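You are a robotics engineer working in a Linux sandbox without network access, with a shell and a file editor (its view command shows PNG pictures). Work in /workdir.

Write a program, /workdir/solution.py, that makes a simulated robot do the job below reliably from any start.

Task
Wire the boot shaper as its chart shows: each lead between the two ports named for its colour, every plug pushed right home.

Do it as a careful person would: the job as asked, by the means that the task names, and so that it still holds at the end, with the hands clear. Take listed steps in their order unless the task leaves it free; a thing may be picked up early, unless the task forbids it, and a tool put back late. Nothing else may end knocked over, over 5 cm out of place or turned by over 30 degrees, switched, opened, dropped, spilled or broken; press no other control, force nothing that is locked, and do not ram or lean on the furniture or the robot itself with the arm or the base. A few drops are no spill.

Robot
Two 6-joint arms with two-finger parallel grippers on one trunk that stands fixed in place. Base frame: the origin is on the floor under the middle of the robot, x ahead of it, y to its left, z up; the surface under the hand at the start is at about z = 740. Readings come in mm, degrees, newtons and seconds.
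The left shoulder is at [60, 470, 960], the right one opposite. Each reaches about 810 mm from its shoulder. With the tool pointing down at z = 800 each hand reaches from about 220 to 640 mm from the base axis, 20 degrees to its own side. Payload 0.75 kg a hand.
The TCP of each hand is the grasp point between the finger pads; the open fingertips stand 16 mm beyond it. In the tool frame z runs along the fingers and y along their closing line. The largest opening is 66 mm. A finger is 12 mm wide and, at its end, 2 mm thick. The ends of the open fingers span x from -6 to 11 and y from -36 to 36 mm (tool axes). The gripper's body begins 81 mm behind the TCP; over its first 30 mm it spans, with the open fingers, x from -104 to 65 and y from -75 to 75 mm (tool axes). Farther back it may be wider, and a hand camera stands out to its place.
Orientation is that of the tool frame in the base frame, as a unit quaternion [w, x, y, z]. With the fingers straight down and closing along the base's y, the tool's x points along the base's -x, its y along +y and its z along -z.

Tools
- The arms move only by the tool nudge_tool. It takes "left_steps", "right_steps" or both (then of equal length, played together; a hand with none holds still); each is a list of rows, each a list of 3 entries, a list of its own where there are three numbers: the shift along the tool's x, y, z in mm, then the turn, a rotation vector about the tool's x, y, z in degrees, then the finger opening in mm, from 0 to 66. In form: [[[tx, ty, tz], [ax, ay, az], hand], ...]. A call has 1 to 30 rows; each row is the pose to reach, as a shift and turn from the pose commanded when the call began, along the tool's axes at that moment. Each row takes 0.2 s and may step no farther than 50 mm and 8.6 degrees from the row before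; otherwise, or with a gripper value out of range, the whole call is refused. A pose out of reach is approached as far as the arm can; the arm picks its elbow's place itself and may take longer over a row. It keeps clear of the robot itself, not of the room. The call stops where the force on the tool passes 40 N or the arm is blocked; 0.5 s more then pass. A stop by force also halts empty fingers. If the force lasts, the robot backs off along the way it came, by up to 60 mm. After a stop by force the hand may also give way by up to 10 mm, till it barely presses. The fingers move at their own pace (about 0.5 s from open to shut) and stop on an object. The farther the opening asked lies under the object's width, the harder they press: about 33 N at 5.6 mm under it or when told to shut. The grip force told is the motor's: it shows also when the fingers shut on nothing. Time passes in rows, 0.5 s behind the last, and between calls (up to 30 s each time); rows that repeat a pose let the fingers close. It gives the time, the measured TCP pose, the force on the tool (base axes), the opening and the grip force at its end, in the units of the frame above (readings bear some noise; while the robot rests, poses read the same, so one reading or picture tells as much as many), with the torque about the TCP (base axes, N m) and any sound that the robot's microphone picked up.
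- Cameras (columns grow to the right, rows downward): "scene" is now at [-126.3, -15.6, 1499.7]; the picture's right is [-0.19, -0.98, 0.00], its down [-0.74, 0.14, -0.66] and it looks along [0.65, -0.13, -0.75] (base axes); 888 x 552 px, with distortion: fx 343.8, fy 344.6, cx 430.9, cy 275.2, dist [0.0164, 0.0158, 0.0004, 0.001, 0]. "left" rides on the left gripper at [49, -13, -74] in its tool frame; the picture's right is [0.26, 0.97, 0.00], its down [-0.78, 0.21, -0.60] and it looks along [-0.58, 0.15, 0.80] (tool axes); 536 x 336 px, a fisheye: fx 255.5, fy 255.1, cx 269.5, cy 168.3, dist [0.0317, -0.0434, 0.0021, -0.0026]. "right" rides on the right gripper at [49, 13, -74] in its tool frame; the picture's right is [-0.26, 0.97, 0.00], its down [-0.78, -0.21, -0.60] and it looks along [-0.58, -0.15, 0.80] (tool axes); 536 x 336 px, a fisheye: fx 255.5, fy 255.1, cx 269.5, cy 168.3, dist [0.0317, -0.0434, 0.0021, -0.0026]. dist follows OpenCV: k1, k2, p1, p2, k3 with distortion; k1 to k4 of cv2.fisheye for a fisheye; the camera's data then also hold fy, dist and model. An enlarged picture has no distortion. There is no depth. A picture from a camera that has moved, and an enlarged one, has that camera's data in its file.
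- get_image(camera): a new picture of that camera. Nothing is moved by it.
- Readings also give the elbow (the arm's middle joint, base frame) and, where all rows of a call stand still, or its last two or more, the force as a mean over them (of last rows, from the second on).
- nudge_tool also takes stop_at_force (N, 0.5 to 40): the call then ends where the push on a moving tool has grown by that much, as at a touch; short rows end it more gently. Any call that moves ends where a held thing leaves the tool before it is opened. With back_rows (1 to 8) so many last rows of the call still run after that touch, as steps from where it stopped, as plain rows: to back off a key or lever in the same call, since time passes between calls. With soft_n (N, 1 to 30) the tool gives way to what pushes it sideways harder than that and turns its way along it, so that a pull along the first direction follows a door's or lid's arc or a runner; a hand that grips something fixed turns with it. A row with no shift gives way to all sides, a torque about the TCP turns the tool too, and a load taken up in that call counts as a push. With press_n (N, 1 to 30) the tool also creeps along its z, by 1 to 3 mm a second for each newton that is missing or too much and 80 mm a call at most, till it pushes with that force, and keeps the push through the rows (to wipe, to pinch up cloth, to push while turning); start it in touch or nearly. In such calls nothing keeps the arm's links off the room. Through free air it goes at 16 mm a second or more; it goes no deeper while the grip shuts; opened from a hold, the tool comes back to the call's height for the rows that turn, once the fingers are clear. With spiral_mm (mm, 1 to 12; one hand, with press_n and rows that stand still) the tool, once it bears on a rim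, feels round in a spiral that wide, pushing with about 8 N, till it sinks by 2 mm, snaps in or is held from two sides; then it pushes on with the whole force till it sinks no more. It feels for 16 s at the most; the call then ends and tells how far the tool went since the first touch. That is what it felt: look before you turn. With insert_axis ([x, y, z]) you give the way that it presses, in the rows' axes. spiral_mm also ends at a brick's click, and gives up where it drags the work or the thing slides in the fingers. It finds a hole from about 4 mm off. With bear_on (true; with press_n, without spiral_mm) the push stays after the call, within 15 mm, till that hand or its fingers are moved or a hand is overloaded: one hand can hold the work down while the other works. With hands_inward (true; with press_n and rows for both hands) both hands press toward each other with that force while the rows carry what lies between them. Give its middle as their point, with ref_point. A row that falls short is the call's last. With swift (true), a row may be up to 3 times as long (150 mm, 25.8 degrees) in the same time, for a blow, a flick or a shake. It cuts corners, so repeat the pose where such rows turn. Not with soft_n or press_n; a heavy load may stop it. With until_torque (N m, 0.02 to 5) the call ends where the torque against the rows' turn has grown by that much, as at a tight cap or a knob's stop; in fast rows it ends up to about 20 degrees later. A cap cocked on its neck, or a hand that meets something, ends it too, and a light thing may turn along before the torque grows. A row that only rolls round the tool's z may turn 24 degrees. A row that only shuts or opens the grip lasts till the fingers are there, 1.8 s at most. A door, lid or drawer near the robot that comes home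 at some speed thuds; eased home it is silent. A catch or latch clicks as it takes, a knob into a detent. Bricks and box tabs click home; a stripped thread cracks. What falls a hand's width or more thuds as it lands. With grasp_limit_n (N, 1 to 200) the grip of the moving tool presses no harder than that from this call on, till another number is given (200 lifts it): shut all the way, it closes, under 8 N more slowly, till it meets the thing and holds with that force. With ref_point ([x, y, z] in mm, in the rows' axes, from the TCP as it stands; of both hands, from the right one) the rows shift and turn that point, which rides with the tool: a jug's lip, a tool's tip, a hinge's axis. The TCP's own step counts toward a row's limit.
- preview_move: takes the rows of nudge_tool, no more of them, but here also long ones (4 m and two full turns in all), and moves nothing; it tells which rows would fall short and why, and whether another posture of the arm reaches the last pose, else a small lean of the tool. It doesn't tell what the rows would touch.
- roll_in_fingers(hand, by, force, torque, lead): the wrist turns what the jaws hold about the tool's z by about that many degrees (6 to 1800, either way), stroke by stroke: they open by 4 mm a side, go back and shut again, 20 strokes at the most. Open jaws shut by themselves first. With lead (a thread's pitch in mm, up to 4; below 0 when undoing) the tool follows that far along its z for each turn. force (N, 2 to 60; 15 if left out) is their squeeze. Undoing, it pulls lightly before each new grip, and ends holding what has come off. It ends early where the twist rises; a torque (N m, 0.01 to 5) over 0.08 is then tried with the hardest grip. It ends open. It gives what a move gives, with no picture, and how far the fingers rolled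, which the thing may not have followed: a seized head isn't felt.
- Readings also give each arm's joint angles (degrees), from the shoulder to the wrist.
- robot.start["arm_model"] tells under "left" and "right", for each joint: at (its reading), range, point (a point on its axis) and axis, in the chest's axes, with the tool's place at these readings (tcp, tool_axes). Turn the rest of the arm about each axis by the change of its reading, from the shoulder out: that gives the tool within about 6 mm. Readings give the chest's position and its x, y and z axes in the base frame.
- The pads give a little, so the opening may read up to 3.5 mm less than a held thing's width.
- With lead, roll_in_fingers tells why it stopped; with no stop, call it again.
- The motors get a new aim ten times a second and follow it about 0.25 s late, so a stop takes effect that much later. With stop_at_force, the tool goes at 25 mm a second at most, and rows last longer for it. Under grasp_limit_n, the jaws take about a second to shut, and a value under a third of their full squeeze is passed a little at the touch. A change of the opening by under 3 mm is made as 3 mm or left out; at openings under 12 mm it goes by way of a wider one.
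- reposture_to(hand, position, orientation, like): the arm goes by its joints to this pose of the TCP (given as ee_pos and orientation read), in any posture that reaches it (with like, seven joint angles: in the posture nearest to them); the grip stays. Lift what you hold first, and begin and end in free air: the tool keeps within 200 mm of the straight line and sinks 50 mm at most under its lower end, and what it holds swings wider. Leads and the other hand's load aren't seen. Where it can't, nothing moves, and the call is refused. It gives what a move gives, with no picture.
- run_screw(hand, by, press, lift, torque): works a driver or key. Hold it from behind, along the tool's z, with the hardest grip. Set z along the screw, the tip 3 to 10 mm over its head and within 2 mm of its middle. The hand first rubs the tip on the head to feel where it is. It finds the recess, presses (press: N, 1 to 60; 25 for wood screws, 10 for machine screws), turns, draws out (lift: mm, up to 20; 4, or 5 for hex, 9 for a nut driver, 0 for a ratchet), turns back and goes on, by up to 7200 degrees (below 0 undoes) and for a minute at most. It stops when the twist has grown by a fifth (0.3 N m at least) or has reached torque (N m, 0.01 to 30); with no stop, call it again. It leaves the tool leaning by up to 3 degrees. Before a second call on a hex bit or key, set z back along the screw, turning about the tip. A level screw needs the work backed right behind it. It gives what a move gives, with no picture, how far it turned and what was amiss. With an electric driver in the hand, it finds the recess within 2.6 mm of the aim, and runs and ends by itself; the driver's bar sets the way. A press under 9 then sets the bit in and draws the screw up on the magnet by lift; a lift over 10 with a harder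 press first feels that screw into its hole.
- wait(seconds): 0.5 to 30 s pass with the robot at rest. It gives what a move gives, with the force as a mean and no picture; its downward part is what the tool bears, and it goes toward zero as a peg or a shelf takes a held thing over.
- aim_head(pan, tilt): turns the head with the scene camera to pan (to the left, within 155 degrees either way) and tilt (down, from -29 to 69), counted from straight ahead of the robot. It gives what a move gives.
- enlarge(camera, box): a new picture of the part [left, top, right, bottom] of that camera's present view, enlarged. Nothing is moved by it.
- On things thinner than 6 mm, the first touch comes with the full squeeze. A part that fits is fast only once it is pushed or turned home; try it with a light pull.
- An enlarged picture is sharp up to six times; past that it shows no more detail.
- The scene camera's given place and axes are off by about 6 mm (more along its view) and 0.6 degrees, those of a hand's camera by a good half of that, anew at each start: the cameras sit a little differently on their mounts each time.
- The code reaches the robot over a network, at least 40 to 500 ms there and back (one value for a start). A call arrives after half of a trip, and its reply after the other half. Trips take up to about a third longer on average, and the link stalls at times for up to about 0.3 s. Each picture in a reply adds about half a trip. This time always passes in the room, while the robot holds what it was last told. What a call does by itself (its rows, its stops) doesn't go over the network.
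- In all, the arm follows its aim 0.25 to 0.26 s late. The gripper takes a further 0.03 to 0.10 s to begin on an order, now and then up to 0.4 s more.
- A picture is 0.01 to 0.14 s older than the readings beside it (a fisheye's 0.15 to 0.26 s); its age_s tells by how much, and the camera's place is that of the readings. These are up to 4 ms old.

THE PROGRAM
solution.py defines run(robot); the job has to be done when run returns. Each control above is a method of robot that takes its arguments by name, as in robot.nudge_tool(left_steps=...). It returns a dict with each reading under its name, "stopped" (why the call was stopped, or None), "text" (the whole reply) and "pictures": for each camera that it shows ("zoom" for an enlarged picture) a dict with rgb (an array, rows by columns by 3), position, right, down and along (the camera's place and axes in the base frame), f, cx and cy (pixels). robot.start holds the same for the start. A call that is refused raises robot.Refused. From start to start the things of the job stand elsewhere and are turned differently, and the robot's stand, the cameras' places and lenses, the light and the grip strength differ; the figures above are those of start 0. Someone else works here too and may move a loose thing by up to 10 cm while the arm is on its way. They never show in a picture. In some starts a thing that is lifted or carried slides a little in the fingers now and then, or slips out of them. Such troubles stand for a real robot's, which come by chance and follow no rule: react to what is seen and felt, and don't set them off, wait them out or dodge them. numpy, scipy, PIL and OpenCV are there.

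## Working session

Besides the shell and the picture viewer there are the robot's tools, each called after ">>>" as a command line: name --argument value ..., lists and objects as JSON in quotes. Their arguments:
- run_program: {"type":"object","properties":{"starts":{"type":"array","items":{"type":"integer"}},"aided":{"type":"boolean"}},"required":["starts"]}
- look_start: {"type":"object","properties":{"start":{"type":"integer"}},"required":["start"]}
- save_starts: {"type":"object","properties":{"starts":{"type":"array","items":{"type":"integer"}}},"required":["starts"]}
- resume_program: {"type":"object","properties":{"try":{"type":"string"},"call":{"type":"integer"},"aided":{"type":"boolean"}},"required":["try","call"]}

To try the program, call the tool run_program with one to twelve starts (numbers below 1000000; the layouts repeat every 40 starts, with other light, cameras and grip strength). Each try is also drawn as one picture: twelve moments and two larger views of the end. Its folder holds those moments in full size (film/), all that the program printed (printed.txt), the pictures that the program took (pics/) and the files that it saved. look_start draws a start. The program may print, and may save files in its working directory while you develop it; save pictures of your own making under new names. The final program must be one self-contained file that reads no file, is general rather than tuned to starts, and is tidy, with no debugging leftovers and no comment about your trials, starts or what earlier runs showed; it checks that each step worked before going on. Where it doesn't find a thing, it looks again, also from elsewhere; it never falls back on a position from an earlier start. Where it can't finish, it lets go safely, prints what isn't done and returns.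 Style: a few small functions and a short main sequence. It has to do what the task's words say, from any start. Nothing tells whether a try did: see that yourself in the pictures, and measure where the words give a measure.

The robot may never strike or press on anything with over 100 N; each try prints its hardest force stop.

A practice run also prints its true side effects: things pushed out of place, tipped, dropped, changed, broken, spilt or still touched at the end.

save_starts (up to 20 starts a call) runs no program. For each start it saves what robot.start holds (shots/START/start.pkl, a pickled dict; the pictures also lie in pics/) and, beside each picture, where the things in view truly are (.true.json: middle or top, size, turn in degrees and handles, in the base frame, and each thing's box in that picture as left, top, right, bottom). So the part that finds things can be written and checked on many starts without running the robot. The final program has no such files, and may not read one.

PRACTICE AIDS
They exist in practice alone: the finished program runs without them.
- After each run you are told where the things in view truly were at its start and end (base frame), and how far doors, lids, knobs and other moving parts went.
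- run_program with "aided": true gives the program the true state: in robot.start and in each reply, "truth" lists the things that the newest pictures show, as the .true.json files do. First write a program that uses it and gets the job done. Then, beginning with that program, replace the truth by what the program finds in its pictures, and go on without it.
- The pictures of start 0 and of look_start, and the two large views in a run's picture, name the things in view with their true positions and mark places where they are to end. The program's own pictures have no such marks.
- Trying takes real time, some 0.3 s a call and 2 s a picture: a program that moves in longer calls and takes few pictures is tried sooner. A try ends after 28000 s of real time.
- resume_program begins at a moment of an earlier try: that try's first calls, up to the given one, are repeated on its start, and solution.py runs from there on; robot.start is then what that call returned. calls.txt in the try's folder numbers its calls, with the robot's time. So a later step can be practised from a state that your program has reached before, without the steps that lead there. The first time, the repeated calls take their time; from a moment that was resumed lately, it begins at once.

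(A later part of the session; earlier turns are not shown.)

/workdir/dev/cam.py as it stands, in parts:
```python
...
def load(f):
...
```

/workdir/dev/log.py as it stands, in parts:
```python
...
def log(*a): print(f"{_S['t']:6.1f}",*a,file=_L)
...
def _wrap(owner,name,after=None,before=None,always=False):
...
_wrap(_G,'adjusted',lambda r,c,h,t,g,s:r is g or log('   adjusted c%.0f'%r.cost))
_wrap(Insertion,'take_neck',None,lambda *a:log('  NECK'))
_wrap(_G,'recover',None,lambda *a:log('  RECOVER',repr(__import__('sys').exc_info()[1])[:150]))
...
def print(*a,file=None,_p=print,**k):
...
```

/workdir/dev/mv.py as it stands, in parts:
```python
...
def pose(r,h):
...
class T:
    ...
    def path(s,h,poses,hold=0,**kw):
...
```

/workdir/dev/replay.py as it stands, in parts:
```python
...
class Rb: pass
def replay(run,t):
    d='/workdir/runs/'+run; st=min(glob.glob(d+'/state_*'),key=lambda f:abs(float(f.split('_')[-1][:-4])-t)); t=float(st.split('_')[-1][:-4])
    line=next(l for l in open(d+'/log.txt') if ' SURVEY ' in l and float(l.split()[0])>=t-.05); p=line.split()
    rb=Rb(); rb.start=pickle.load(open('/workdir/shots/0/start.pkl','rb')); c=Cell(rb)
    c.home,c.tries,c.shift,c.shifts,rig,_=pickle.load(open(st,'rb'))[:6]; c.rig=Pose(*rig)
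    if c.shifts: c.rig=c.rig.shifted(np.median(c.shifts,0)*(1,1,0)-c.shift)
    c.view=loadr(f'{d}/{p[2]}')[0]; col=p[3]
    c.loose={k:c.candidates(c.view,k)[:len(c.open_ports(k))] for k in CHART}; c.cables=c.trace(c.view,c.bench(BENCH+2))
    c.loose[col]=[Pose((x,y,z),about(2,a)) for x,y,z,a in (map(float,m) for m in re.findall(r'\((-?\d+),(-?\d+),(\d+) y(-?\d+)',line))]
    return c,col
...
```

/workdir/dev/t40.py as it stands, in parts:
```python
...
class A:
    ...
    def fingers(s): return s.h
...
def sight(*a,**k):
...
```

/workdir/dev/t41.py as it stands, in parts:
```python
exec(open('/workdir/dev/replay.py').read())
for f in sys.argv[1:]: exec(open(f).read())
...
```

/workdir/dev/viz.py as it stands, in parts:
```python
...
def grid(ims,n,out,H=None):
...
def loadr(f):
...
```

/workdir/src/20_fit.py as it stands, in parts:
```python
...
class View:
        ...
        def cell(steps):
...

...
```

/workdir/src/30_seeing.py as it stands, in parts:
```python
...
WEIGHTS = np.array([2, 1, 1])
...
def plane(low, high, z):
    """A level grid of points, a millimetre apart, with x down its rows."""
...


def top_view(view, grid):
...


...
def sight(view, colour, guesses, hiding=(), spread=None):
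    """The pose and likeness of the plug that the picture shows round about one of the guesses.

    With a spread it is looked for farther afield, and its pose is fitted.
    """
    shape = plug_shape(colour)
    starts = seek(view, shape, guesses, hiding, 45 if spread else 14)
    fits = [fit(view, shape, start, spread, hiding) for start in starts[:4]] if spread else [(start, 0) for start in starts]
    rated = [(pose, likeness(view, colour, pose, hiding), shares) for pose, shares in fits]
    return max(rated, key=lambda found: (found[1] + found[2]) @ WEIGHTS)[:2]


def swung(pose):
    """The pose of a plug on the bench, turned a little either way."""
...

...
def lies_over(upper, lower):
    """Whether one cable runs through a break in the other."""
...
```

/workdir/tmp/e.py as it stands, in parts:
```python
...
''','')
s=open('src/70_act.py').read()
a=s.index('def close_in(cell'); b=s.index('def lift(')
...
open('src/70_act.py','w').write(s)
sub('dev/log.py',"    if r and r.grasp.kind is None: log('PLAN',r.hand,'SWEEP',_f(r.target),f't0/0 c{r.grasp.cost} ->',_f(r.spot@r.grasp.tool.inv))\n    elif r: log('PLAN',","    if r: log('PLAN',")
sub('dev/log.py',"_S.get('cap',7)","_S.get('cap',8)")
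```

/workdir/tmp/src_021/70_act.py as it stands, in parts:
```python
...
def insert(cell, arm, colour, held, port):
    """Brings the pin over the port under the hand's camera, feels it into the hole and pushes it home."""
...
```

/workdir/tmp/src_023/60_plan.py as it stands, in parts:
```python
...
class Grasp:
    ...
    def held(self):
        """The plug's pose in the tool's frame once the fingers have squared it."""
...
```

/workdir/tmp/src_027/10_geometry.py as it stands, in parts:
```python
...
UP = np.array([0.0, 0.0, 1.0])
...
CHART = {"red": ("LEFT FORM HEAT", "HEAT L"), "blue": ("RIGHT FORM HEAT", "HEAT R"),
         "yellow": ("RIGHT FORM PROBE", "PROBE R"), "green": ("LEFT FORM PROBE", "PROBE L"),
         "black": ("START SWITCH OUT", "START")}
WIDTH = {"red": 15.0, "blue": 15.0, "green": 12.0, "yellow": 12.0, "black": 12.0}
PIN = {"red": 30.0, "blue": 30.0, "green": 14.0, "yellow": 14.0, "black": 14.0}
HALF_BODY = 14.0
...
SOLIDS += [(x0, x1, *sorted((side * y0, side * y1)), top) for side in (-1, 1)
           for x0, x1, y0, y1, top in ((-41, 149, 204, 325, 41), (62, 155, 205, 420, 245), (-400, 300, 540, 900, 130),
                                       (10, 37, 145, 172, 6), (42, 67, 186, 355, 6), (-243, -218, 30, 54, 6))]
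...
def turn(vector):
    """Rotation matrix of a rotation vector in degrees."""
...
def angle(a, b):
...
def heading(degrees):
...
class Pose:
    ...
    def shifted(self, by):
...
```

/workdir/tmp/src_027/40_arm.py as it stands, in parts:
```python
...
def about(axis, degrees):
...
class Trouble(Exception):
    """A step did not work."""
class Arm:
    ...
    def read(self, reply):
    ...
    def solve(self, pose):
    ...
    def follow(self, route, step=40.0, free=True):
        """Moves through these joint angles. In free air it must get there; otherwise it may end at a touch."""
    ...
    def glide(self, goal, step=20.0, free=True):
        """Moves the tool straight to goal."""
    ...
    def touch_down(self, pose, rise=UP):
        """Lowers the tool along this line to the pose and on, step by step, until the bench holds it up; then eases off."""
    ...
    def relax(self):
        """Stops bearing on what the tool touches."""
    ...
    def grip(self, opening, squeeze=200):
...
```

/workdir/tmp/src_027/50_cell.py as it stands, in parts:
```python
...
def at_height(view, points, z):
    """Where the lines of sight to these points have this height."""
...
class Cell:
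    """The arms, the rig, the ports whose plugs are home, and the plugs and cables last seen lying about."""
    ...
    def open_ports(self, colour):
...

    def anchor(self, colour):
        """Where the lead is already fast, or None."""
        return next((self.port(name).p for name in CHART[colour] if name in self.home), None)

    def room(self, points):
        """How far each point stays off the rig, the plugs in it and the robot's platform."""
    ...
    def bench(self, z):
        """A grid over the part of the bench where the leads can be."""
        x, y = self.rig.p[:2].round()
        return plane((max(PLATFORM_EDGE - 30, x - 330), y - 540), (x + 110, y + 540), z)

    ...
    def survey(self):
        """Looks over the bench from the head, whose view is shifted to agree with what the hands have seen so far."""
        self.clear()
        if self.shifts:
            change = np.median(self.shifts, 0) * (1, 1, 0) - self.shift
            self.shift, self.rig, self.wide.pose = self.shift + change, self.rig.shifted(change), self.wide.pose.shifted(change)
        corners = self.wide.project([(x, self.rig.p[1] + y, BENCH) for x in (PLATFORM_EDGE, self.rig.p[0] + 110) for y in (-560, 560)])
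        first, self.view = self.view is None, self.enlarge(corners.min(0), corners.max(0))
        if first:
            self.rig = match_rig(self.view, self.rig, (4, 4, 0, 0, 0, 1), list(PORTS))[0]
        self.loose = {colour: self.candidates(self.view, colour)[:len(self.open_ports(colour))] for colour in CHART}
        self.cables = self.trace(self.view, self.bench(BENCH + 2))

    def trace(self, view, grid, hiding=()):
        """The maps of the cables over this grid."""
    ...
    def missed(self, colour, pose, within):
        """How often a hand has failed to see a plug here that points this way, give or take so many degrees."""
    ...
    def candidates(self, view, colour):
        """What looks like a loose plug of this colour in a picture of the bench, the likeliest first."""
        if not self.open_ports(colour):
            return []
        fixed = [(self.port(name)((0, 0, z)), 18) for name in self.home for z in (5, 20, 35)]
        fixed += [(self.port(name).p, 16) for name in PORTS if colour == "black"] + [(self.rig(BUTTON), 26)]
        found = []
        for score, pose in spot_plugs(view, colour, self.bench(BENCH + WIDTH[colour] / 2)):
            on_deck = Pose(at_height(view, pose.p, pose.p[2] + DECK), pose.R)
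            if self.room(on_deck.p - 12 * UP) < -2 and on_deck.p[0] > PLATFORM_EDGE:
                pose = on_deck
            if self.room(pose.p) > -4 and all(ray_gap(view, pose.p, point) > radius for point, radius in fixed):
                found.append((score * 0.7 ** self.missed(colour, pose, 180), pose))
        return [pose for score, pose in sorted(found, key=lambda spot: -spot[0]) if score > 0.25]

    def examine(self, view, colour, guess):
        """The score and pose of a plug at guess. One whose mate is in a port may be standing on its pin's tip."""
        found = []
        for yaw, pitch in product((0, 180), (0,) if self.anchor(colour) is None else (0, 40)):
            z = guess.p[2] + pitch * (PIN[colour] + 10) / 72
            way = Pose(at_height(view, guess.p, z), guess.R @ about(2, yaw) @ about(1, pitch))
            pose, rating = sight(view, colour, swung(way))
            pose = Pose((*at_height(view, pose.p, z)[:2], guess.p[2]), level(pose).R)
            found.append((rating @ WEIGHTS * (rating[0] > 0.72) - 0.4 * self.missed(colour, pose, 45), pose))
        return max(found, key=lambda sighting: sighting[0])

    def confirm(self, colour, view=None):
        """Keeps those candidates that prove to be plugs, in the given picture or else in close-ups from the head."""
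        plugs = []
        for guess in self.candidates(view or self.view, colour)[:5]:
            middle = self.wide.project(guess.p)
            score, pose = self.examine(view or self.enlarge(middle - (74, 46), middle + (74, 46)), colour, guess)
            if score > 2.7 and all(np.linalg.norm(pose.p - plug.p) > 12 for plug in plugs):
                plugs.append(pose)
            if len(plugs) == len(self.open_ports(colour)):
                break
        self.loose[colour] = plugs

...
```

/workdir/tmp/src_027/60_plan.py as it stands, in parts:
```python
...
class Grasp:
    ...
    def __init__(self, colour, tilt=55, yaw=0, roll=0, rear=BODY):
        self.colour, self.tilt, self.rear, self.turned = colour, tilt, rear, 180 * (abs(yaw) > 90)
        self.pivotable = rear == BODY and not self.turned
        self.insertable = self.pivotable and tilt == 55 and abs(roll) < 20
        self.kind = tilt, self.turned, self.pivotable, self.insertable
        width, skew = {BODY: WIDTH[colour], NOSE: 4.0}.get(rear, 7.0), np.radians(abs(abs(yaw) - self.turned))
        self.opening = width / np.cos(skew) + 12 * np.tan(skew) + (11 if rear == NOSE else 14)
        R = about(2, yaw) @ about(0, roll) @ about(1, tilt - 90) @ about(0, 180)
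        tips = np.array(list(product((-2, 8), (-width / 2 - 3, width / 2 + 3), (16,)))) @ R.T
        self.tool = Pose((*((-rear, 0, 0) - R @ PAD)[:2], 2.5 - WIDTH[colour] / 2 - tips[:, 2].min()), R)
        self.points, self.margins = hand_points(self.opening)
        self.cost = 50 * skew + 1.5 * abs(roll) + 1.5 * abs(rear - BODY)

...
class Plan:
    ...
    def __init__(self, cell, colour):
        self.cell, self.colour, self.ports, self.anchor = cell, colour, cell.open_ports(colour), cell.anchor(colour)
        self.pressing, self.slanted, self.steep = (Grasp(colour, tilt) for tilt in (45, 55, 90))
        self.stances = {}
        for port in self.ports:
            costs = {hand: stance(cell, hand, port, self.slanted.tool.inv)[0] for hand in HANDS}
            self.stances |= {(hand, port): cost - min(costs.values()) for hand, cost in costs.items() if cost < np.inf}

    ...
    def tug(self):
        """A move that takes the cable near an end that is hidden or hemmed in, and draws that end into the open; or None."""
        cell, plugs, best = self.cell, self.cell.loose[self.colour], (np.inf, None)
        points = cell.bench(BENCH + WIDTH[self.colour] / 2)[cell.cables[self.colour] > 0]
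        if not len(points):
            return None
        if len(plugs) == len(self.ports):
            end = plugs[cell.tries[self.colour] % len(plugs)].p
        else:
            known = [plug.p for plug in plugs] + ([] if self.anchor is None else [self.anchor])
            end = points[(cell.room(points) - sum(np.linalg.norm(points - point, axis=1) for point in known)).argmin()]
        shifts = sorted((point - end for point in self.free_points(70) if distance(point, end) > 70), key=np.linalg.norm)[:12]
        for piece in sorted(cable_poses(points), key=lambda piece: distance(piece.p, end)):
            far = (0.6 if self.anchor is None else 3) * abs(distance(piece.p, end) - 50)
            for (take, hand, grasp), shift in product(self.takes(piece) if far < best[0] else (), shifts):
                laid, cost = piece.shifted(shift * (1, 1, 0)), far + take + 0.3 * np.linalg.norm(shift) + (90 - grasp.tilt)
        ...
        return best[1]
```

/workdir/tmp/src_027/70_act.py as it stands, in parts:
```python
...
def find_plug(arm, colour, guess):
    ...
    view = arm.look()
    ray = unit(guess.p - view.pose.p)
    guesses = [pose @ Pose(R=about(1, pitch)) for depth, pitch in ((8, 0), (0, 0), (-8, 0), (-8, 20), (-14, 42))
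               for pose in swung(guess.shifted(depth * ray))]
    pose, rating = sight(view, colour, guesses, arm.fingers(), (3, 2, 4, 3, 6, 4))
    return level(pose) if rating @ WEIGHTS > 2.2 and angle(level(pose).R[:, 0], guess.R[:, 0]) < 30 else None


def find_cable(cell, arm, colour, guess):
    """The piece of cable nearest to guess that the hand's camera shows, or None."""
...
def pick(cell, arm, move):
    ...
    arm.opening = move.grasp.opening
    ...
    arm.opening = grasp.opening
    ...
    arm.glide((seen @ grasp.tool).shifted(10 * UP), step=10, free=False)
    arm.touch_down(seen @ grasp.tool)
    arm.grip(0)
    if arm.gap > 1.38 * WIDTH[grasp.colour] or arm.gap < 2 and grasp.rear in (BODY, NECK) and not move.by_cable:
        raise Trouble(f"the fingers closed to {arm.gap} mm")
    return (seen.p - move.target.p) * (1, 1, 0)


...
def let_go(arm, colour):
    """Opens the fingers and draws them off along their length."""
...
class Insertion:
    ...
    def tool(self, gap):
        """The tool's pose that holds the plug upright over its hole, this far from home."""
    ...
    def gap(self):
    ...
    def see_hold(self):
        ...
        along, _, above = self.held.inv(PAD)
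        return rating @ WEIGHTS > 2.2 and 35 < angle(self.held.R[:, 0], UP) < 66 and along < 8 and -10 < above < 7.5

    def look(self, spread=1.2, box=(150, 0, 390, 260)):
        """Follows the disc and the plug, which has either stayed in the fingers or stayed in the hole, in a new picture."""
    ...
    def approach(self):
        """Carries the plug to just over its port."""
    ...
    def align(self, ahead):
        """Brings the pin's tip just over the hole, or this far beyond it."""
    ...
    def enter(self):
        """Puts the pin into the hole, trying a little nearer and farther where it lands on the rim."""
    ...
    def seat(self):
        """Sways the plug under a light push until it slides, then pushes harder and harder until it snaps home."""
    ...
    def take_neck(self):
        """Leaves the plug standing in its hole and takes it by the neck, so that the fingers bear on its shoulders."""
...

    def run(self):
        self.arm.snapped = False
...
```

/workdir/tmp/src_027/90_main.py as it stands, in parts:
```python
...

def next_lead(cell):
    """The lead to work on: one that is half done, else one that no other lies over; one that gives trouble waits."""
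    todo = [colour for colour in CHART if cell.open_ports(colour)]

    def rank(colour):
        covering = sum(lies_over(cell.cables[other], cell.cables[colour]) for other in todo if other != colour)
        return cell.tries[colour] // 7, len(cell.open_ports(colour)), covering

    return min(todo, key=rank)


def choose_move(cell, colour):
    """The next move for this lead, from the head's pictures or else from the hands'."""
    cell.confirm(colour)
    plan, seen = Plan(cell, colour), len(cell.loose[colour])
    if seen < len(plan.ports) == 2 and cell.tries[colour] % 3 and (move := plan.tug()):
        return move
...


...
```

View /workdir/tmp/a.png

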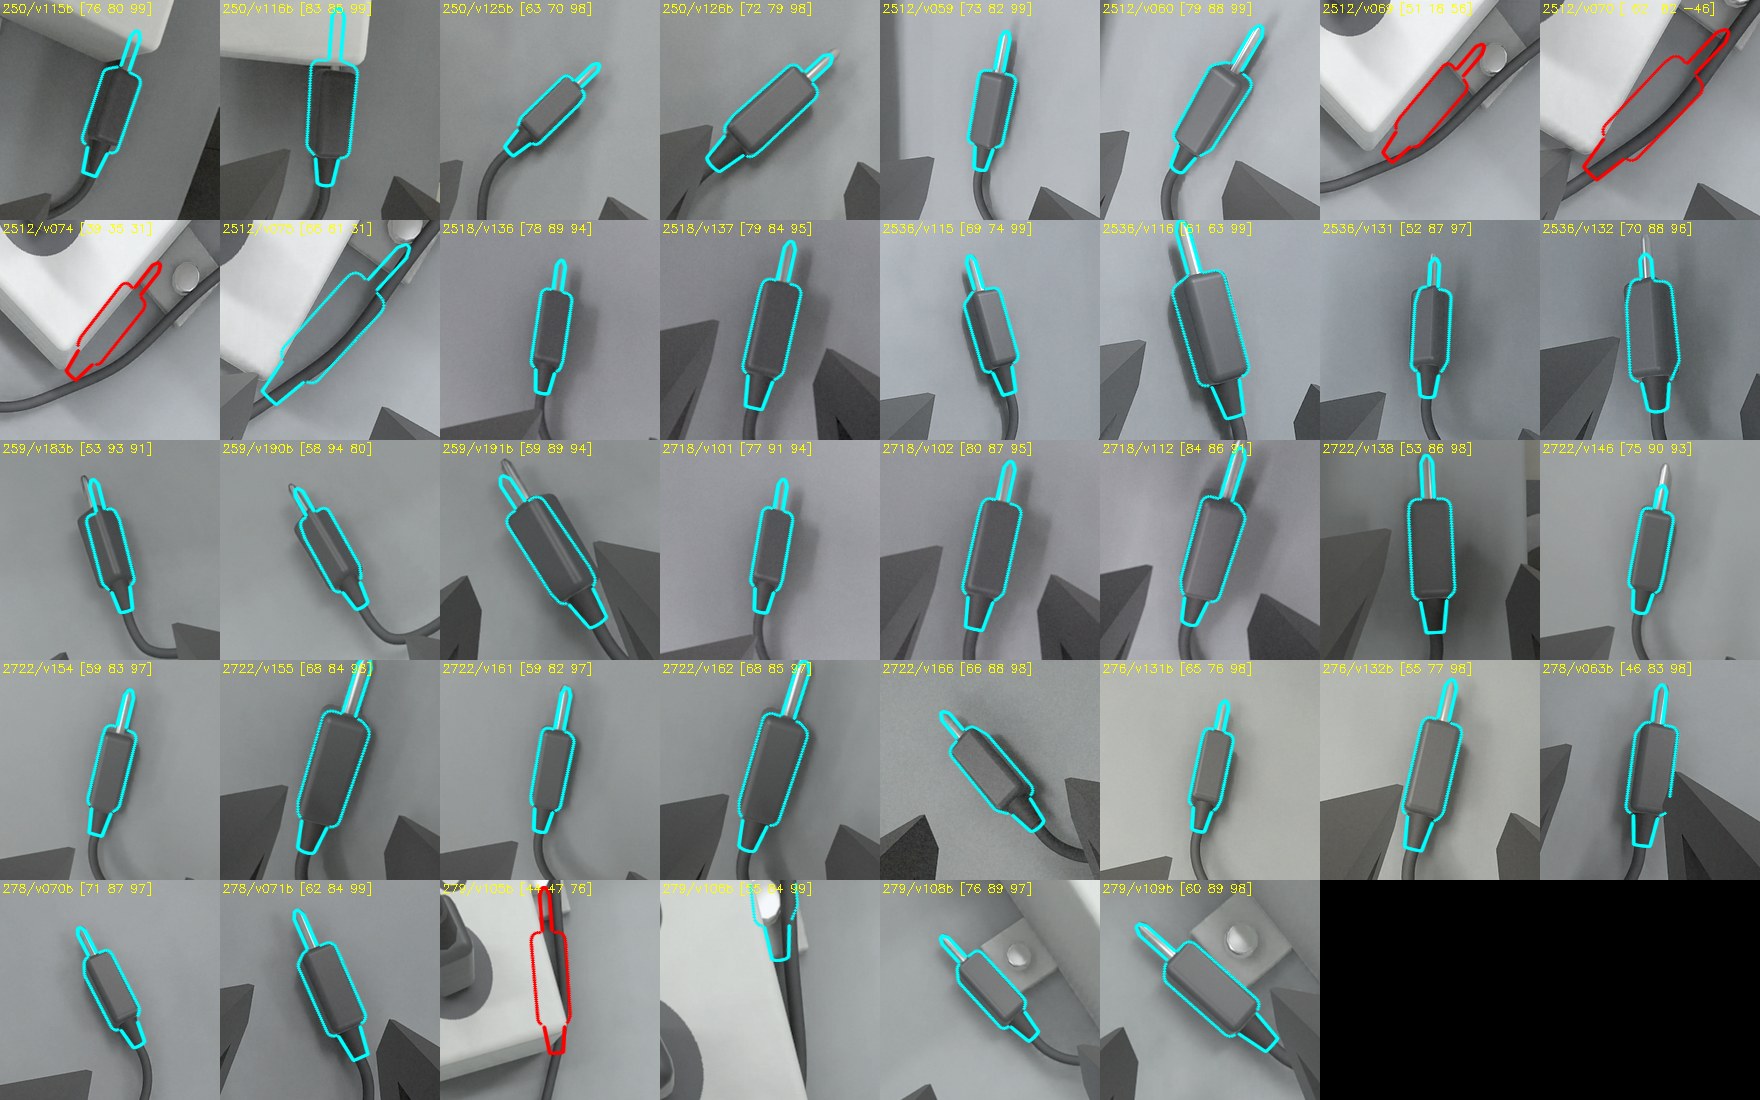

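```bash
cd /workdir && python - <<'EOF'
import sys; sys.path.insert(0,'dev'); from ed import sub
# --- geometry
sub('10','''WIDTH = {''','''SPANNED = {"red": "LEFT FORM PROBE", "green": "HEAT L", "blue": "RIGHT FORM PROBE", "yellow": "HEAT R"}
WIDTH = {''')
sub('10','(-400, 300, 540, 900, 130)','(-400, 300, 600, 900, 130)')
sub('50','y - 540), (x + 110, y + 540), z)','y - 580), (x + 110, y + 580), z)')
sub('50','for y in (-560, 560)]','for y in (-600, 600)]')
# --- order
sub('50','''    def anchor(self, colour):''','''    def due_ports(self, colour):
        """The ports that this lead may go into now.

        A finished lead sags over the port that it spans, so that one is filled before. The switch's lead is fastened at
        the far port first, lest it come to lie over the hand.
        """
        ports = self.open_ports(colour)
        if colour not in SPANNED:
            return ports[-1:]
        return [port for port in ports if SPANNED[colour] in self.home or port in SPANNED.values()]

    def anchor(self, colour):''')
sub('60','colour, cell.open_ports(colour), cell.anchor(colour)','colour, cell.due_ports(colour), cell.anchor(colour)')
sub('60','if len(plugs) == len(self.ports):','if len(plugs) == len(cell.open_ports(self.colour)):')
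sub('90','if seen < len(plan.ports) == 2 and','if seen < len(cell.open_ports(colour)) == 2 and')
s=open('src/90_main.py').read(); a=s.index('def next_lead'); b=s.index('def choose_move')
s=s[:a]+'''def next_lead(cell):
    """The lead to work on: one side after the other, what lies on top first, the switch's lead last; trouble waits."""

    def rank(colour):
        side = [other for other in CHART if other == colour or SPANNED.get(colour) in CHART[other]]
        above = [other for other in SPANNED if cell.open_ports(other)]
        covers = [(other, lead) for other, lead in product(above, side)
                  if other != lead and lies_over(cell.cables[other], cell.cables[lead])]
        return (cell.tries[colour] // 7 + 2 * (colour not in SPANNED), sum(len(cell.open_ports(lead)) for lead in side),
                len(cell.open_ports(colour)), sum(other not in side for other, _ in covers), sum(lead == colour for _, lead in covers))

    return min((colour for colour in CHART if cell.due_ports(colour)), key=rank)


'''+s[b:]
open('src/90_main.py','w').write(s)
# --- hold limits, rolled grasps
sub('70','35 < angle(self.held.R[:, 0], UP) < 66','33 < angle(self.held.R[:, 0], UP) < 72')
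sub('60','''        self.colour, self.tilt, self.rear, self.turned = colour, tilt, rear, 180 * (abs(yaw) > 90)
''','''        self.colour, self.tilt, self.roll, self.rear, self.turned = colour, tilt, roll, rear, 180 * (abs(yaw) > 90)
''')
sub('60','self.cost = 50 * skew + 1.5 * abs(roll) +','self.cost = (50 + 2 * abs(roll)) * skew + roll ** 2 / 10 +')
sub('70','''    arm.touch_down(seen @ grasp.tool)
    arm.grip(0)
''','''    arm.touch_down(seen @ grasp.tool)
    if grasp.roll:
        arm.grip(WIDTH[grasp.colour] + 6)
        arm.touch_down(seen @ grasp.tool)
    arm.grip(0)
''')
EOF
sed -n 1,60p dev/picks.py; grep -c . runs/027_start3/log.txt; grep -n "INSERTED" runs/027_start{1,3,12,18}/log.txt | awk '{print $1,$2,$3,$4,$5,$6,$7,$8,$9,$10,$11,$12,$13,$14}' | head -50
```

```text
import sys,re
# picks of pitched plugs: head pose, truth tilt, hand sights, down err, grip, first held
for d in sys.argv[2:]:
    cur=None
    def out():
        if cur and (sys.argv[1]=='all' or cur['t']<int(sys.argv[1]) or cur['z']>755): print(d[-2:],cur['s'])
    for l in open(d+'/log.txt'):
        p=l.split()
        if len(p)<2: continue
        if p[1]=='SURVEY': out(); cur=None; tr=[tuple(map(int,m)) for m in re.findall(r'\[(-?\d+), (-?\d+), (\d+)\]t(\d+)',l)]; col=p[3]
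        if p[1]=='PLAN' and 'CABLE' not in l and tr:
            x,y,z,a=map(int,re.search(r'\((-?\d+),(-?\d+),(\d+) y(-?\d+)',l).groups()); t=min(tr,key=lambda t:abs(t[0]-x)+abs(t[1]-y))
            cur=dict(t=t[3],z=z,s=f"{p[0][:-2]} {col[:3]} z{z} y{a} true z{t[2]} t{t[3]} "+re.search(r't\d+/\S+',l).group(0)+(' P' if l.count('(')>1 else ''),n=0)
        if cur is None or cur['n']>=9: continue
        if p[1]=='sight': cur['s']+=' s'+re.search(r',(\d+ y\S+ p\S+)\)',l).group(1).replace(' ','')
        if p[1]=='down' and cur['n']==0: cur['s']+=' dz'+re.search(r'err \[.*?(\S+) *\]',l).group(1); cur['n']=1
        if p[1]=='held': cur['s']+=' H'+p[3][0]+re.sub(' +',' ',re.search(r'pad (.*tilt \d+)',l).group(1)); cur['n']+=4
        if p[1]=='RECOVER': cur['s']+=' X'+l.split("'")[1][:22]; cur['n']=9
    out()
227
runs/027_start1/log.txt:28: 89.0 INSERTED LEFT FORM HEAT True true [483, 490, 747]t90 [579, 340, 791]t1
runs/027_start1/log.txt:49: 162.1 INSERTED HEAT L True true [582, 162, 794]t1 [579, 340, 789]t0 
runs/027_start1/log.txt:76: 244.6 INSERTED RIGHT FORM HEAT True true [518, -46, 748]t81 [579, -240, 792]t1
runs/027_start1/log.txt:98: 333.8 INSERTED HEAT R True true [582, -62, 809]t1 [579, -240, 789]t0 
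runs/027_start1/log.txt:120: 407.4 INSERTED RIGHT FORM PROBE True true [361, -138, 750]t70 [579, -185, 802]t1
runs/027_start1/log.txt:165: 563.2 INSERTED PROBE R True true [581, -6, 799]t2 [579, -184, 797]t1 
runs/027_start1/log.txt:247: 870.0 INSERTED LEFT FORM PROBE True true [579, 284, 799]t0 [605, 162, 795]t100
runs/027_start1/log.txt:288:1028.6 INSERTED START True true [583, 50, 803]t2 [498, 131, 746]t90   
runs/027_start1/log.txt:312:1119.3 INSERTED START SWITCH OUT True true [582, 50, 797]t0 [394, 49, 803]t2 
runs/027_start3/log.txt:26: 69.0 INSERTED HEAT L True true [421, 281, 750]t77 [532, 112, 791]t1 
runs/027_start3/log.txt:47: 132.2 INSERTED LEFT FORM HEAT True true [529, 290, 794]t1 [532, 112, 789]t0
runs/027_start3/log.txt:69: 197.0 INSERTED RIGHT FORM HEAT True true [529, -290, 795]t1 [433, -526, 747]t90
runs/027_start3/log.txt:92: 264.8 INSERTED HEAT R True true [529, -290, 789]t0 [532, -112, 795]t1 
runs/027_start3/log.txt:117: 337.2 INSERTED RIGHT FORM PROBE True true [363, -187, 746]t90 [530, -234, 799]t2
runs/027_start3/log.txt:140: 411.6 INSERTED PROBE R True true [532, -56, 804]t0 [528, -234, 800]t2 
runs/027_start3/log.txt:159: 472.7 INSERTED PROBE L True true [425, -61, 749]t90 [532, 56, 803]t2 
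runs/027_start3/log.txt:182: 551.5 INSERTED LEFT FORM PROBE True true [529, 234, 803]t1 [532, 56, 797]t0
runs/027_start3/log.txt:202: 612.2 INSERTED START True true [532, 0, 804]t1 [411, 84, 746]t90  
runs/027_start3/log.txt:226: 693.8 INSERTED START SWITCH OUT True true [532, 0, 797]t0 [344, 0, 804]t0
runs/027_start12/log.txt:23: 81.1 INSERTED LEFT FORM HEAT True true [479, 390, 796]t1 [365, 247, 747]t90
runs/027_start12/log.txt:49: 170.8 INSERTED HEAT L True true [479, 390, 789]t0 [482, 212, 794]t1 
runs/027_start12/log.txt:78: 284.1 INSERTED RIGHT FORM PROBE True true [479, -134, 803]t0   
runs/027_start12/log.txt:100: 368.3 INSERTED PROBE R True true [482, 44, 803]t1 [479, -134, 797]t0 
runs/027_start12/log.txt:134: 489.9 INSERTED START True true [482, 100, 803]t1     
runs/027_start12/log.txt:156: 571.2 INSERTED START SWITCH OUT True true [482, 100, 797]t1 [294, 99, 803]t1
runs/027_start12/log.txt:197: 729.6 INSERTED RIGHT FORM HEAT True true [346, -76, 749]t84 [479, -190, 795]t1
runs/027_start12/log.txt:262: 895.1 INSERTED HEAT R True true [482, -12, 792]t1 [479, -190, 789]t0 
runs/027_start12/log.txt:331:1167.7 INSERTED PROBE L True true [483, 156, 803]t2 [379, 10, 746]t90  
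runs/027_start12/log.txt:354:1250.1 INSERTED LEFT FORM PROBE True true [482, 156, 797]t0 [479, 334, 804]t1 
runs/027_start18/log.txt:25: 73.6 INSERTED LEFT FORM HEAT True true [488, 539, 748]t81 [529, 340, 793]t1
runs/027_start18/log.txt:50: 153.5 INSERTED HEAT L True true [532, 162, 794]t1 [529, 340, 789]t0 
runs/027_start18/log.txt:75: 223.0 INSERTED RIGHT FORM HEAT True true [415, -110, 747]t90 [529, -240, 795]t1
runs/027_start18/log.txt:133: 382.6 INSERTED HEAT R True true [533, -62, 800]t2 [529, -240, 789]t0 
runs/027_start18/log.txt:152: 442.4 INSERTED RIGHT FORM PROBE True true [529, -184, 803]t1 [343, -274, 746]t90
runs/027_start18/log.txt:177: 511.0 INSERTED PROBE R True true [529, -184, 797]t0 [532, -6, 801]t0 
runs/027_start18/log.txt:199: 588.2 INSERTED PROBE L True true [533, 106, 803]t2 [406, -27, 748]t80 
runs/027_start18/log.txt:222: 652.1 INSERTED LEFT FORM PROBE True true [532, 106, 797]t1 [529, 284, 800]t1
runs/027_start18/log.txt:242: 712.9 INSERTED START SWITCH OUT True true [344, 50, 804]t0 [306, 215, 746]t90
runs/027_start18/log.txt:268: 801.0 INSERTED START True true [345, 50, 797]t2 [532, 50, 804]t1  
```

```bash
cd /workdir && python - <<'EOF'
import sys; sys.path.insert(0,'dev'); from ed import sub
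s=open('src/70_act.py').read(); a=s.index('    def run(self):')
s=s[:a]+'''    def fast(self):
        """Whether the plug stays home under a light pull. One that pinches a cable snaps, but does not hold."""
        self.standing = Pose(HALF_BODY * UP, self.standing.R)
        self.arm.glide(self.arm.pose.shifted(12 * UP), step=4, free=False)
        self.look(2.5)
        self.arm.snapped = self.gap() < 2.5
        self.arm.relax()
        return self.arm.snapped

    def sweep(self):
        """Circles the pin's tip outward over the disc, to push off a cable that lies there."""
        self.arm.glide(self.tool(self.pin + 8), step=5, free=False)
        self.look(2)
        self.align(0)
        spiral = [self.tool(self.pin).shifted(min(4 + a / 30, 18) * heading(a)) for a in range(0, 780, 30)]
        self.arm.follow([self.arm.solve(pose) for pose in spiral + [self.tool(self.pin + 12)]], free=False)
        self.look(2.5)

    def run(self):
        self.arm.snapped = False
        self.approach()
        try:
            for _ in range(4):
                if self.gap() < self.pin - 2:
                    self.take_neck()
                elif not self.enter():
                    self.sweep()
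                    continue
                self.seat()
                if self.arm.snapped:
                    if self.fast():
                        return
                    self.sweep()
            raise Trouble(f"the plug did not go home in {self.port}")
        finally:
            if self.arm.snapped:
                self.cell.home.add(self.port)
                let_go(self.arm, self.colour)
            else:
                self.arm.glide(self.tool(self.pin + 20), step=5, free=False)
'''
open('src/70_act.py','w').write(s)
sub('dev/log.py',"_wrap(Insertion,'take_neck'","_wrap(Insertion,'fast',lambda r,I:log('  FAST',r))\n_wrap(Insertion,'sweep',None,lambda *a:log('  SWEEP'))\n_wrap(Insertion,'take_neck'")
EOF
cat dev/surv.py | head -30; grep -h "conf" runs/027_start31/log.txt | head -12 | cut -c1-250; ls dev | tr '\n' ' '
```

```text
import sys,re,numpy as np,collections
n=collections.Counter()
for d in sys.argv[1:]:
    L=open(d+'/log.txt').read().split('\n')
    for i,l in enumerate(L):
        if ' SURVEY ' not in l: continue
        p=l.split(); a,b=l.split('| true')
        seen=[np.array(list(map(int,m))) for m in re.findall(r'\((-?\d+),(-?\d+),(\d+)',a)]
        true=[np.array(list(map(int,m))) for m in re.findall(r'\[(-?\d+), (-?\d+), (\d+)\]t(\d+)',b)]
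        true=[t for t in true if t[3]>12 or t[2]<780]; n[p[3]]+=1
        miss=[t.tolist() for t in true if all(np.hypot(*(t[:2]-s[:2]))>30 for s in seen)]
        ghost=[s.tolist() for s in seen if all(np.hypot(*(t[:2]-s[:2]))>30 for t in true)]
        if miss or ghost: print(d[5:].replace('_start','/'),p[0],p[2],p[3],'miss',miss,'ghost',ghost)
print(n)
  11.9    conf (420,435,747 y96 p0)4.0/1.00 (421,435,748 y-84 p0)1.2/1.00 (450,156,745 y-84 p0)3.9/1.00 (449,156,745 y120 p0)1.3/0.58
  80.5    conf (471,398,746 y114 p0)4.0/1.00 (453,385,769 y84 p-40)1.7/0.56 (472,398,747 y-72 p0)1.1/0.96 (450,385,766 y-60 p-40)1.0/0.41
 140.4    conf (509,-466,746 y-72 p0)3.0/0.67 (509,-469,746 y114 p0)1.7/0.45 (480,-189,747 y96 p0)3.9/0.99 (480,-188,747 y-66 p0)2.6/0.60
 161.3    conf (509,-466,746 y-72 p0)3.0/0.68 (509,-469,746 y114 p0)1.8/0.45 (480,-189,747 y96 p0)3.9/0.99 (480,-188,747 y-66 p0)2.7/0.60
 182.6    conf (509,-466,746 y-72 p0)3.0/0.67 (509,-469,746 y114 p0)1.7/0.45 (480,-189,747 y96 p0)3.9/0.99 (480,-188,747 y-66 p0)2.6/0.60
 226.5    conf (499,-466,747 y-60 p0)3.1/0.81 (499,-467,747 y114 p0)1.8/0.58 (282,-285,745 y150 p0)3.6/0.99 (281,-286,744 y-42 p0)2.1/0.56
 301.2    conf (316,-263,746 y-144 p0)3.9/0.99 (302,-256,768 y-126 p-40)2.6/0.76 (316,-264,746 y18 p0)2.0/0.48 (299,-258,766 y18 p-40)2.5/0.57
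 359.4    conf (270,-145,745 y84 p0)3.9/1.00 (270,-145,745 y-78 p0)2.2/0.70 (254,-424,745 y-90 p0)3.5/0.96 (254,-435,746 y108 p0)1.4/0.42
 419.1    conf (411,-398,745 y-144 p0)3.9/1.00 (413,-376,766 y-132 p-40)2.0/0.33 (411,-398,745 y18 p0)2.1/0.59 (399,-394,757 y12 p-40)2.4/0.69
 495.0    conf (359,-360,745 y-96 p0)3.9/0.99 (359,-360,745 y78 p0)1.6/0.99 (404,-85,745 y78 p0)3.9/0.99 (403,-85,745 y-84 p0)2.2/0.60
 564.6    conf (418,-104,745 y-168 p0)4.0/0.99 (408,-102,758 y-162 p-40)3.2/0.97 (418,-104,745 y-0 p0)2.1/0.59 (412,-102,760 y24 p-40)1.8/0.47
 632.7    conf (247,416,746 y108 p0)3.8/0.93 (250,404,748 y-48 p0)2.6/0.53 (332,149,746 y-72 p0)3.8/0.97 (331,160,745 y84 p0)2.7/0.56
base.py before.py cam.py cat.py downs.py ed.py few.py fr.py fr2.py fr3.py head.py ins.sh kin.py log.py mates.py mv.py neck.py only.py picks.py piv.py pushes.py replay.py scenes.py seat.py seg.sh sum.py surv.py sweep.py t1.py t10.py t11.py t12.py t13.py t14.py t15.py t16.py t17.py t18.py t2.py t20.py t21.py t22.py t23.py t24.py t25.py t26.py t27.py t28.py t3.py t30.py t31.py t32.py t33.py t34.py t35.py t4.py t40.py t41.py t42.py t5.py t6.py t7.py t8.py t9.py viz.py x1.py x2.py x3.py x4.py x5.py x6.py x7.py x_common.py x_pick.py 
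```

```bash
cd /workdir && python - <<'EOF'
import sys; sys.path.insert(0,'dev'); from ed import sub
sub('30','45 if spread else 14','45 if spread else 22')
sub('50','''        for yaw, pitch in product((0, 180), (0,) if self.anchor(colour) is None else (0, 40)):
            z = guess.p[2] + pitch * (PIN[colour] + 10) / 72
            way = Pose(at_height(view, guess.p, z), guess.R @ about(2, yaw) @ about(1, pitch))
''','''        for yaw, (roll, pitch) in product((0, 180), [(0, 0), (45, 0)] + [(0, 40)] * (self.anchor(colour) is not None)):
            z = guess.p[2] + pitch * (PIN[colour] + 10) / 72
            way = Pose(at_height(view, guess.p, z), guess.R @ turn((roll, pitch, 0)) if not yaw else guess.R @ about(2, yaw) @ turn((roll, pitch, 0)))
''')
sub('50','guess.R @ turn((roll, pitch, 0)) if not yaw else guess.R @ about(2, yaw) @ turn((roll, pitch, 0))','guess.R @ about(2, yaw) @ turn((roll, pitch, 0))')
sub('50','''            found.append((rating @ WEIGHTS * (rating[0] > 0.72) - 0.4''','''            plain = rating[0] > (0.72 if colour == "black" else 0.6)
            found.append((rating @ WEIGHTS * plain - 0.4''')
sub('50','''                found.append((score * 0.7 ** self.missed(colour, pose, 180), pose))
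''','''                shaded = colour == "black" and self.room(pose.p) < 18
                found.append((score * 0.7 ** (self.missed(colour, pose, 180) + shaded), pose))
''')
sub('50','self.candidates(view or self.view, colour)[:5]','self.candidates(view or self.view, colour)[:7]')
sub('70','''    guesses = [pose @ Pose(R=about(1, pitch)) for depth, pitch in ((8, 0), (0, 0), (-8, 0), (-8, 20), (-14, 42))
               for pose in swung(guess.shifted(depth * ray))]
    pose, rating = sight(view, colour, guesses, arm.fingers(), (3, 2, 4, 3, 6, 4))
''','''    ways = ((8, 0, 0), (0, 0, 0), (-8, 0, 0), (-2, 45, 0), (-8, 0, 20), (-14, 0, 42))
    guesses = [pose @ Pose(R=turn((roll, pitch, 0))) for depth, roll, pitch in ways for pose in swung(guess.shifted(depth * ray))]
    pose, rating = sight(view, colour, guesses, arm.fingers(), (3, 2, 4, 7, 6, 4))
''')
EOF
python dev/t41.py; for c in black green red; do python dev/t40.py $c; done; grep -h " cable " runs/02[5-7]*/log.txt | grep -c None;  grep -h " cable " runs/02[5-7]*/log.txt | grep -vc None; grep " cable .*None" runs/02[5-7]*/log.txt | cut -c1-80
```

```text
[46 19  2  1  0  0  0  0  0  0  0  0  0  0  0  0  0  0  0  0  0  0  0  0  0  0  1]
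96 mean [0.86 0.85 0.93] body<.85 33 <.7 18
41 mean [0.98 0.92 0.91] body<.85 1 <.7 1
35 mean [0.99 0.96 0.99] body<.85 1 <.7 0
13
16
runs/025_start31/log.txt: 224.3    cable v040 None guess (483,-220,748 y77 p0)
runs/025_start31/log.txt: 245.8    cable v042 None guess (483,-220,748 y77 p0)
runs/025_start31/log.txt: 267.3    cable v044 None guess (487,-209,748 y59 p0)
runs/025_start31/log.txt: 291.5    cable v047 None guess (469,-259,748 y117 p0)
runs/025_start31/log.txt: 316.5    cable v049 None guess (487,-209,748 y59 p0)
runs/025_start31/log.txt: 341.8    cable v051 None guess (481,-231,748 y85 p0)
runs/027_start31/log.txt: 152.2    cable v026 None guess (510,-417,748 y87 p0)
runs/027_start31/log.txt: 173.3    cable v028 None guess (510,-431,748 y95 p0)
runs/027_start8/log.txt: 468.2    cable v058 None guess (341,599,746 y137 p0)
runs/027_start8/log.txt: 491.1    cable v060 None guess (329,619,746 y111 p0)
runs/027_start8/log.txt: 547.2    cable v066 None guess (433,543,746 y155 p0)
runs/027_start8/log.txt: 570.1    cable v068 None guess (340,601,746 y133 p0)
runs/027_start8/log.txt: 629.7    cable v073 None guess (343,597,746 y136 p0)
```

```bash
cd /workdir && cat > dev/t43.py <<'EOF'
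exec(open('/workdir/dev/replay.py').read())
for f in sys.argv[1:]: exec(open(f).read())
class A:
    def look(s): return s.v
    def fingers(s): return s.h
ims=[]; n=0
for f in sorted(glob.glob('runs/02[5-9]_*/v*_cable.vw')+glob.glob('runs/03*/v*_cable.vw')):
    d=f.rsplit('/',1)[0]; col=f.split('_')[-2]; v=loadr(f[:-3])[0]; gp,gR,h=pickle.load(open(f,'rb'))[2]; a=A(); a.v=v; a.h=h
    rb=Rb(); rb.start=pickle.load(open('/workdir/shots/0/start.pkl','rb')); c=Cell(rb)
    st=sorted(glob.glob(d+'/state_*'),key=lambda f:float(f.split('_')[-1][:-4]))
    c.rig=Pose(*pickle.load(open(st[1],'rb'))[4])
    g=Pose(gp,gR); r=find_cable(c,a,col,g); n+=r is not None
    gr=plane(g.p[:2]-70,g.p[:2]+70,g.p[2]); tv=top_view(v,gr); m=c.trace(v,gr,h)[col]>0
    im=tv[...,::-1].astype(np.uint8).copy(); im2=im//2; im2[m]=255; im=np.hstack([im,im2])
    if r: 
        u=(r.p-gr[0,0])[[1,0]]; cv2.arrowedLine(im,tuple(u.astype(int).tolist()),tuple((u+18*r.R[[1,0],0]).astype(int).tolist()),(0,255,255))
    cv2.putText(im,f[6:8]+f[14:26].replace('_',''),(2,12),0,.4,(255,0,255)); ims.append(im)
print(n,len(ims)); grid(ims[-36:],6,'tmp/a.png')
EOF
python dev/t43.py
```

```text
15 29
```

View /workdir/tmp/a.png

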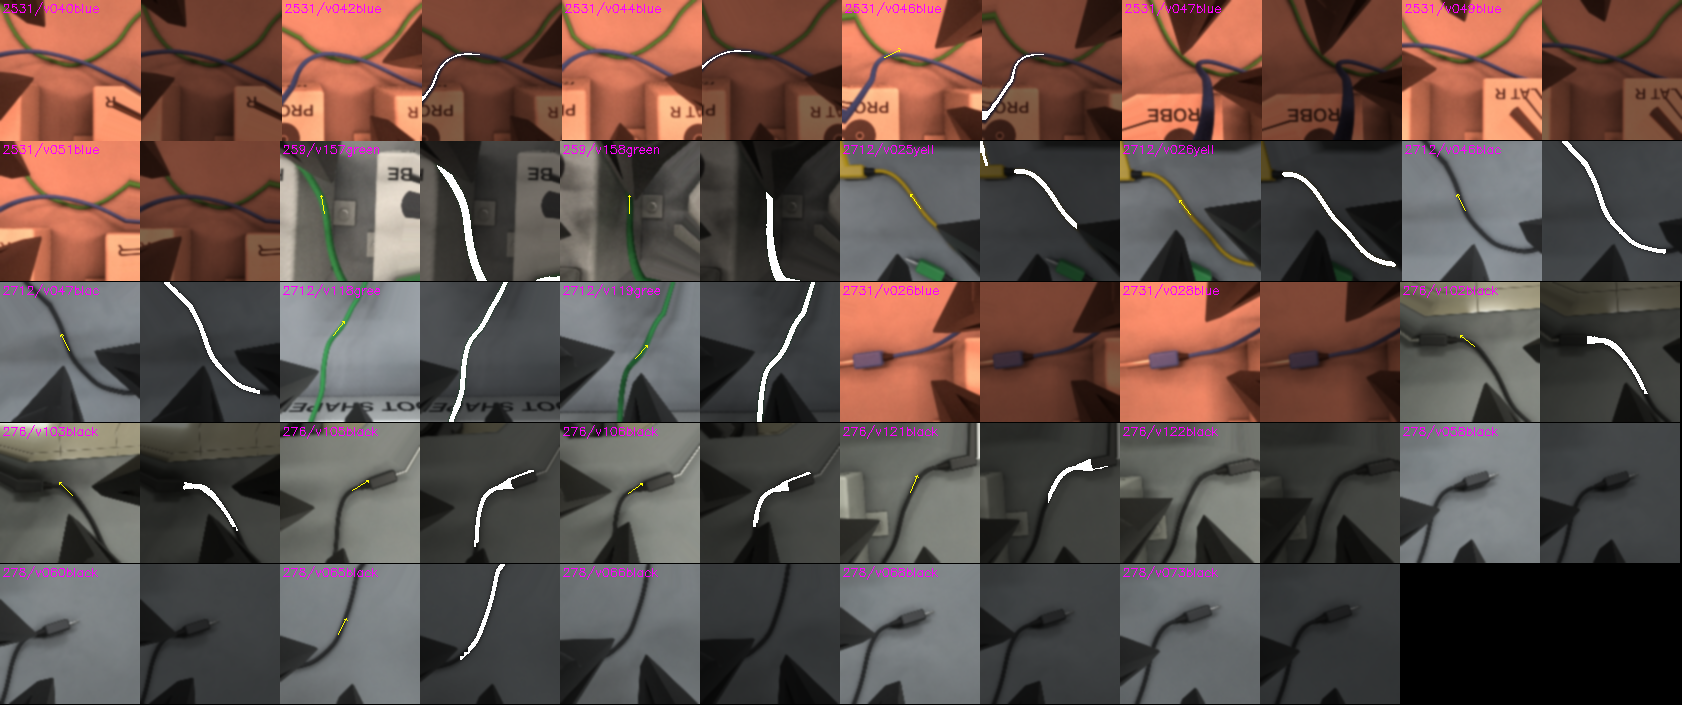

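```bash
cd /workdir && cat > dev/t44.py <<'EOF'
exec(open('/workdir/dev/viz.py').read())
import collections
for d in sorted(glob.glob('runs/027_*')):
    G=collections.defaultdict(list)
    for f in sorted(glob.glob(d+'/v*.vw'))[::2]:
        v=loadr(f[:-3])[0]; tag=f.split('_')[-1][:-3]
        cam='head' if v.pose.p[2]>1300 else 'hand'
        x=v.rgb[::6,::6].reshape(-1,3)+5; m=np.median(x/x.mean(1,keepdims=True),0); G[cam].append(m)
    s=d[-7:]
    for k,a in G.items():
        a=np.array(a); s+=f' | {k} R {np.percentile(a[:,0],[0,25,75,100])} B {np.percentile(a[:,2],[0,25,75,100])}' if k=='hand' else f' | head {a.mean(0)}'
    print(s)
EOF
python dev/t44.py
```

```text
_start1 | hand R [0.98 0.99 1.01 1.02] B [0.97 0.99 1.02 1.02] | head [0.99 1.01 1.01]
start10 | hand R [0.97 0.99 1.   1.03] B [0.95 0.97 0.99 1.  ] | head [0.97 1.02 1.01]
start12 | hand R [0.96 0.97 0.99 0.99] B [1.   1.   1.03 1.04] | head [1.01 1.   0.99]
start18 | hand R [0.96 0.98 0.99 1.  ] B [1.   1.01 1.03 1.04] | head [0.98 1.   1.02]
_start2 | hand R [0.96 0.97 1.   1.  ] B [0.97 0.98 1.   1.02] | head [0.99 1.03 0.98]
start22 | hand R [0.97 0.99 1.   1.01] B [0.97 0.97 0.99 1.01] | head [0.95 1.02 1.03]
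_start3 | hand R [0.92 0.94 0.96 0.97] B [1.   1.01 1.03 1.05] | head [0.94 1.02 1.04]
start31 | hand R [0.93 0.94 1.51 1.52] B [0.62 0.63 1.05 1.07] | head [0.95 1.   1.05]
_start4 | hand R [0.92 0.93 0.98 0.98] B [0.99 1.   1.04 1.06] | head [0.99 1.02 0.99]
_start6 | hand R [1.   1.01 1.03 1.03] B [0.93 0.94 0.97 0.98] | head [1.03 1.02 0.95]
_start8 | hand R [0.96 0.97 0.99 1.  ] B [0.99 1.   1.02 1.02] | head [0.96 1.02 1.03]
_start9 | hand R [0.97 0.98 1.04 1.05] B [0.94 0.95 1.   1.02] | head [1.04 1.01 0.96]
```

```bash
cd /workdir && python - <<'EOF'
import pickle,numpy as np
for s in range(40):
    r=pickle.load(open(f'shots/{s}/start.pkl','rb'))
    for k,p in r['pictures'].items():
        x=np.asarray(p['rgb'],float)[::4,::4].reshape(-1,3)+5; m=np.median(x/x.mean(1,keepdims=True),0); b=np.percentile(x.mean(1),[5,50,99])
        if np.abs(m-1).max()>.1 or b[1]<50 or b[1]>170: print(s,k,m.round(2),b.round())
EOF
```

```text
11 left [1.11 1.   0.89] [ 17.  88. 177.]
31 right [1.5  0.85 0.65] [ 27. 145. 204.]
```

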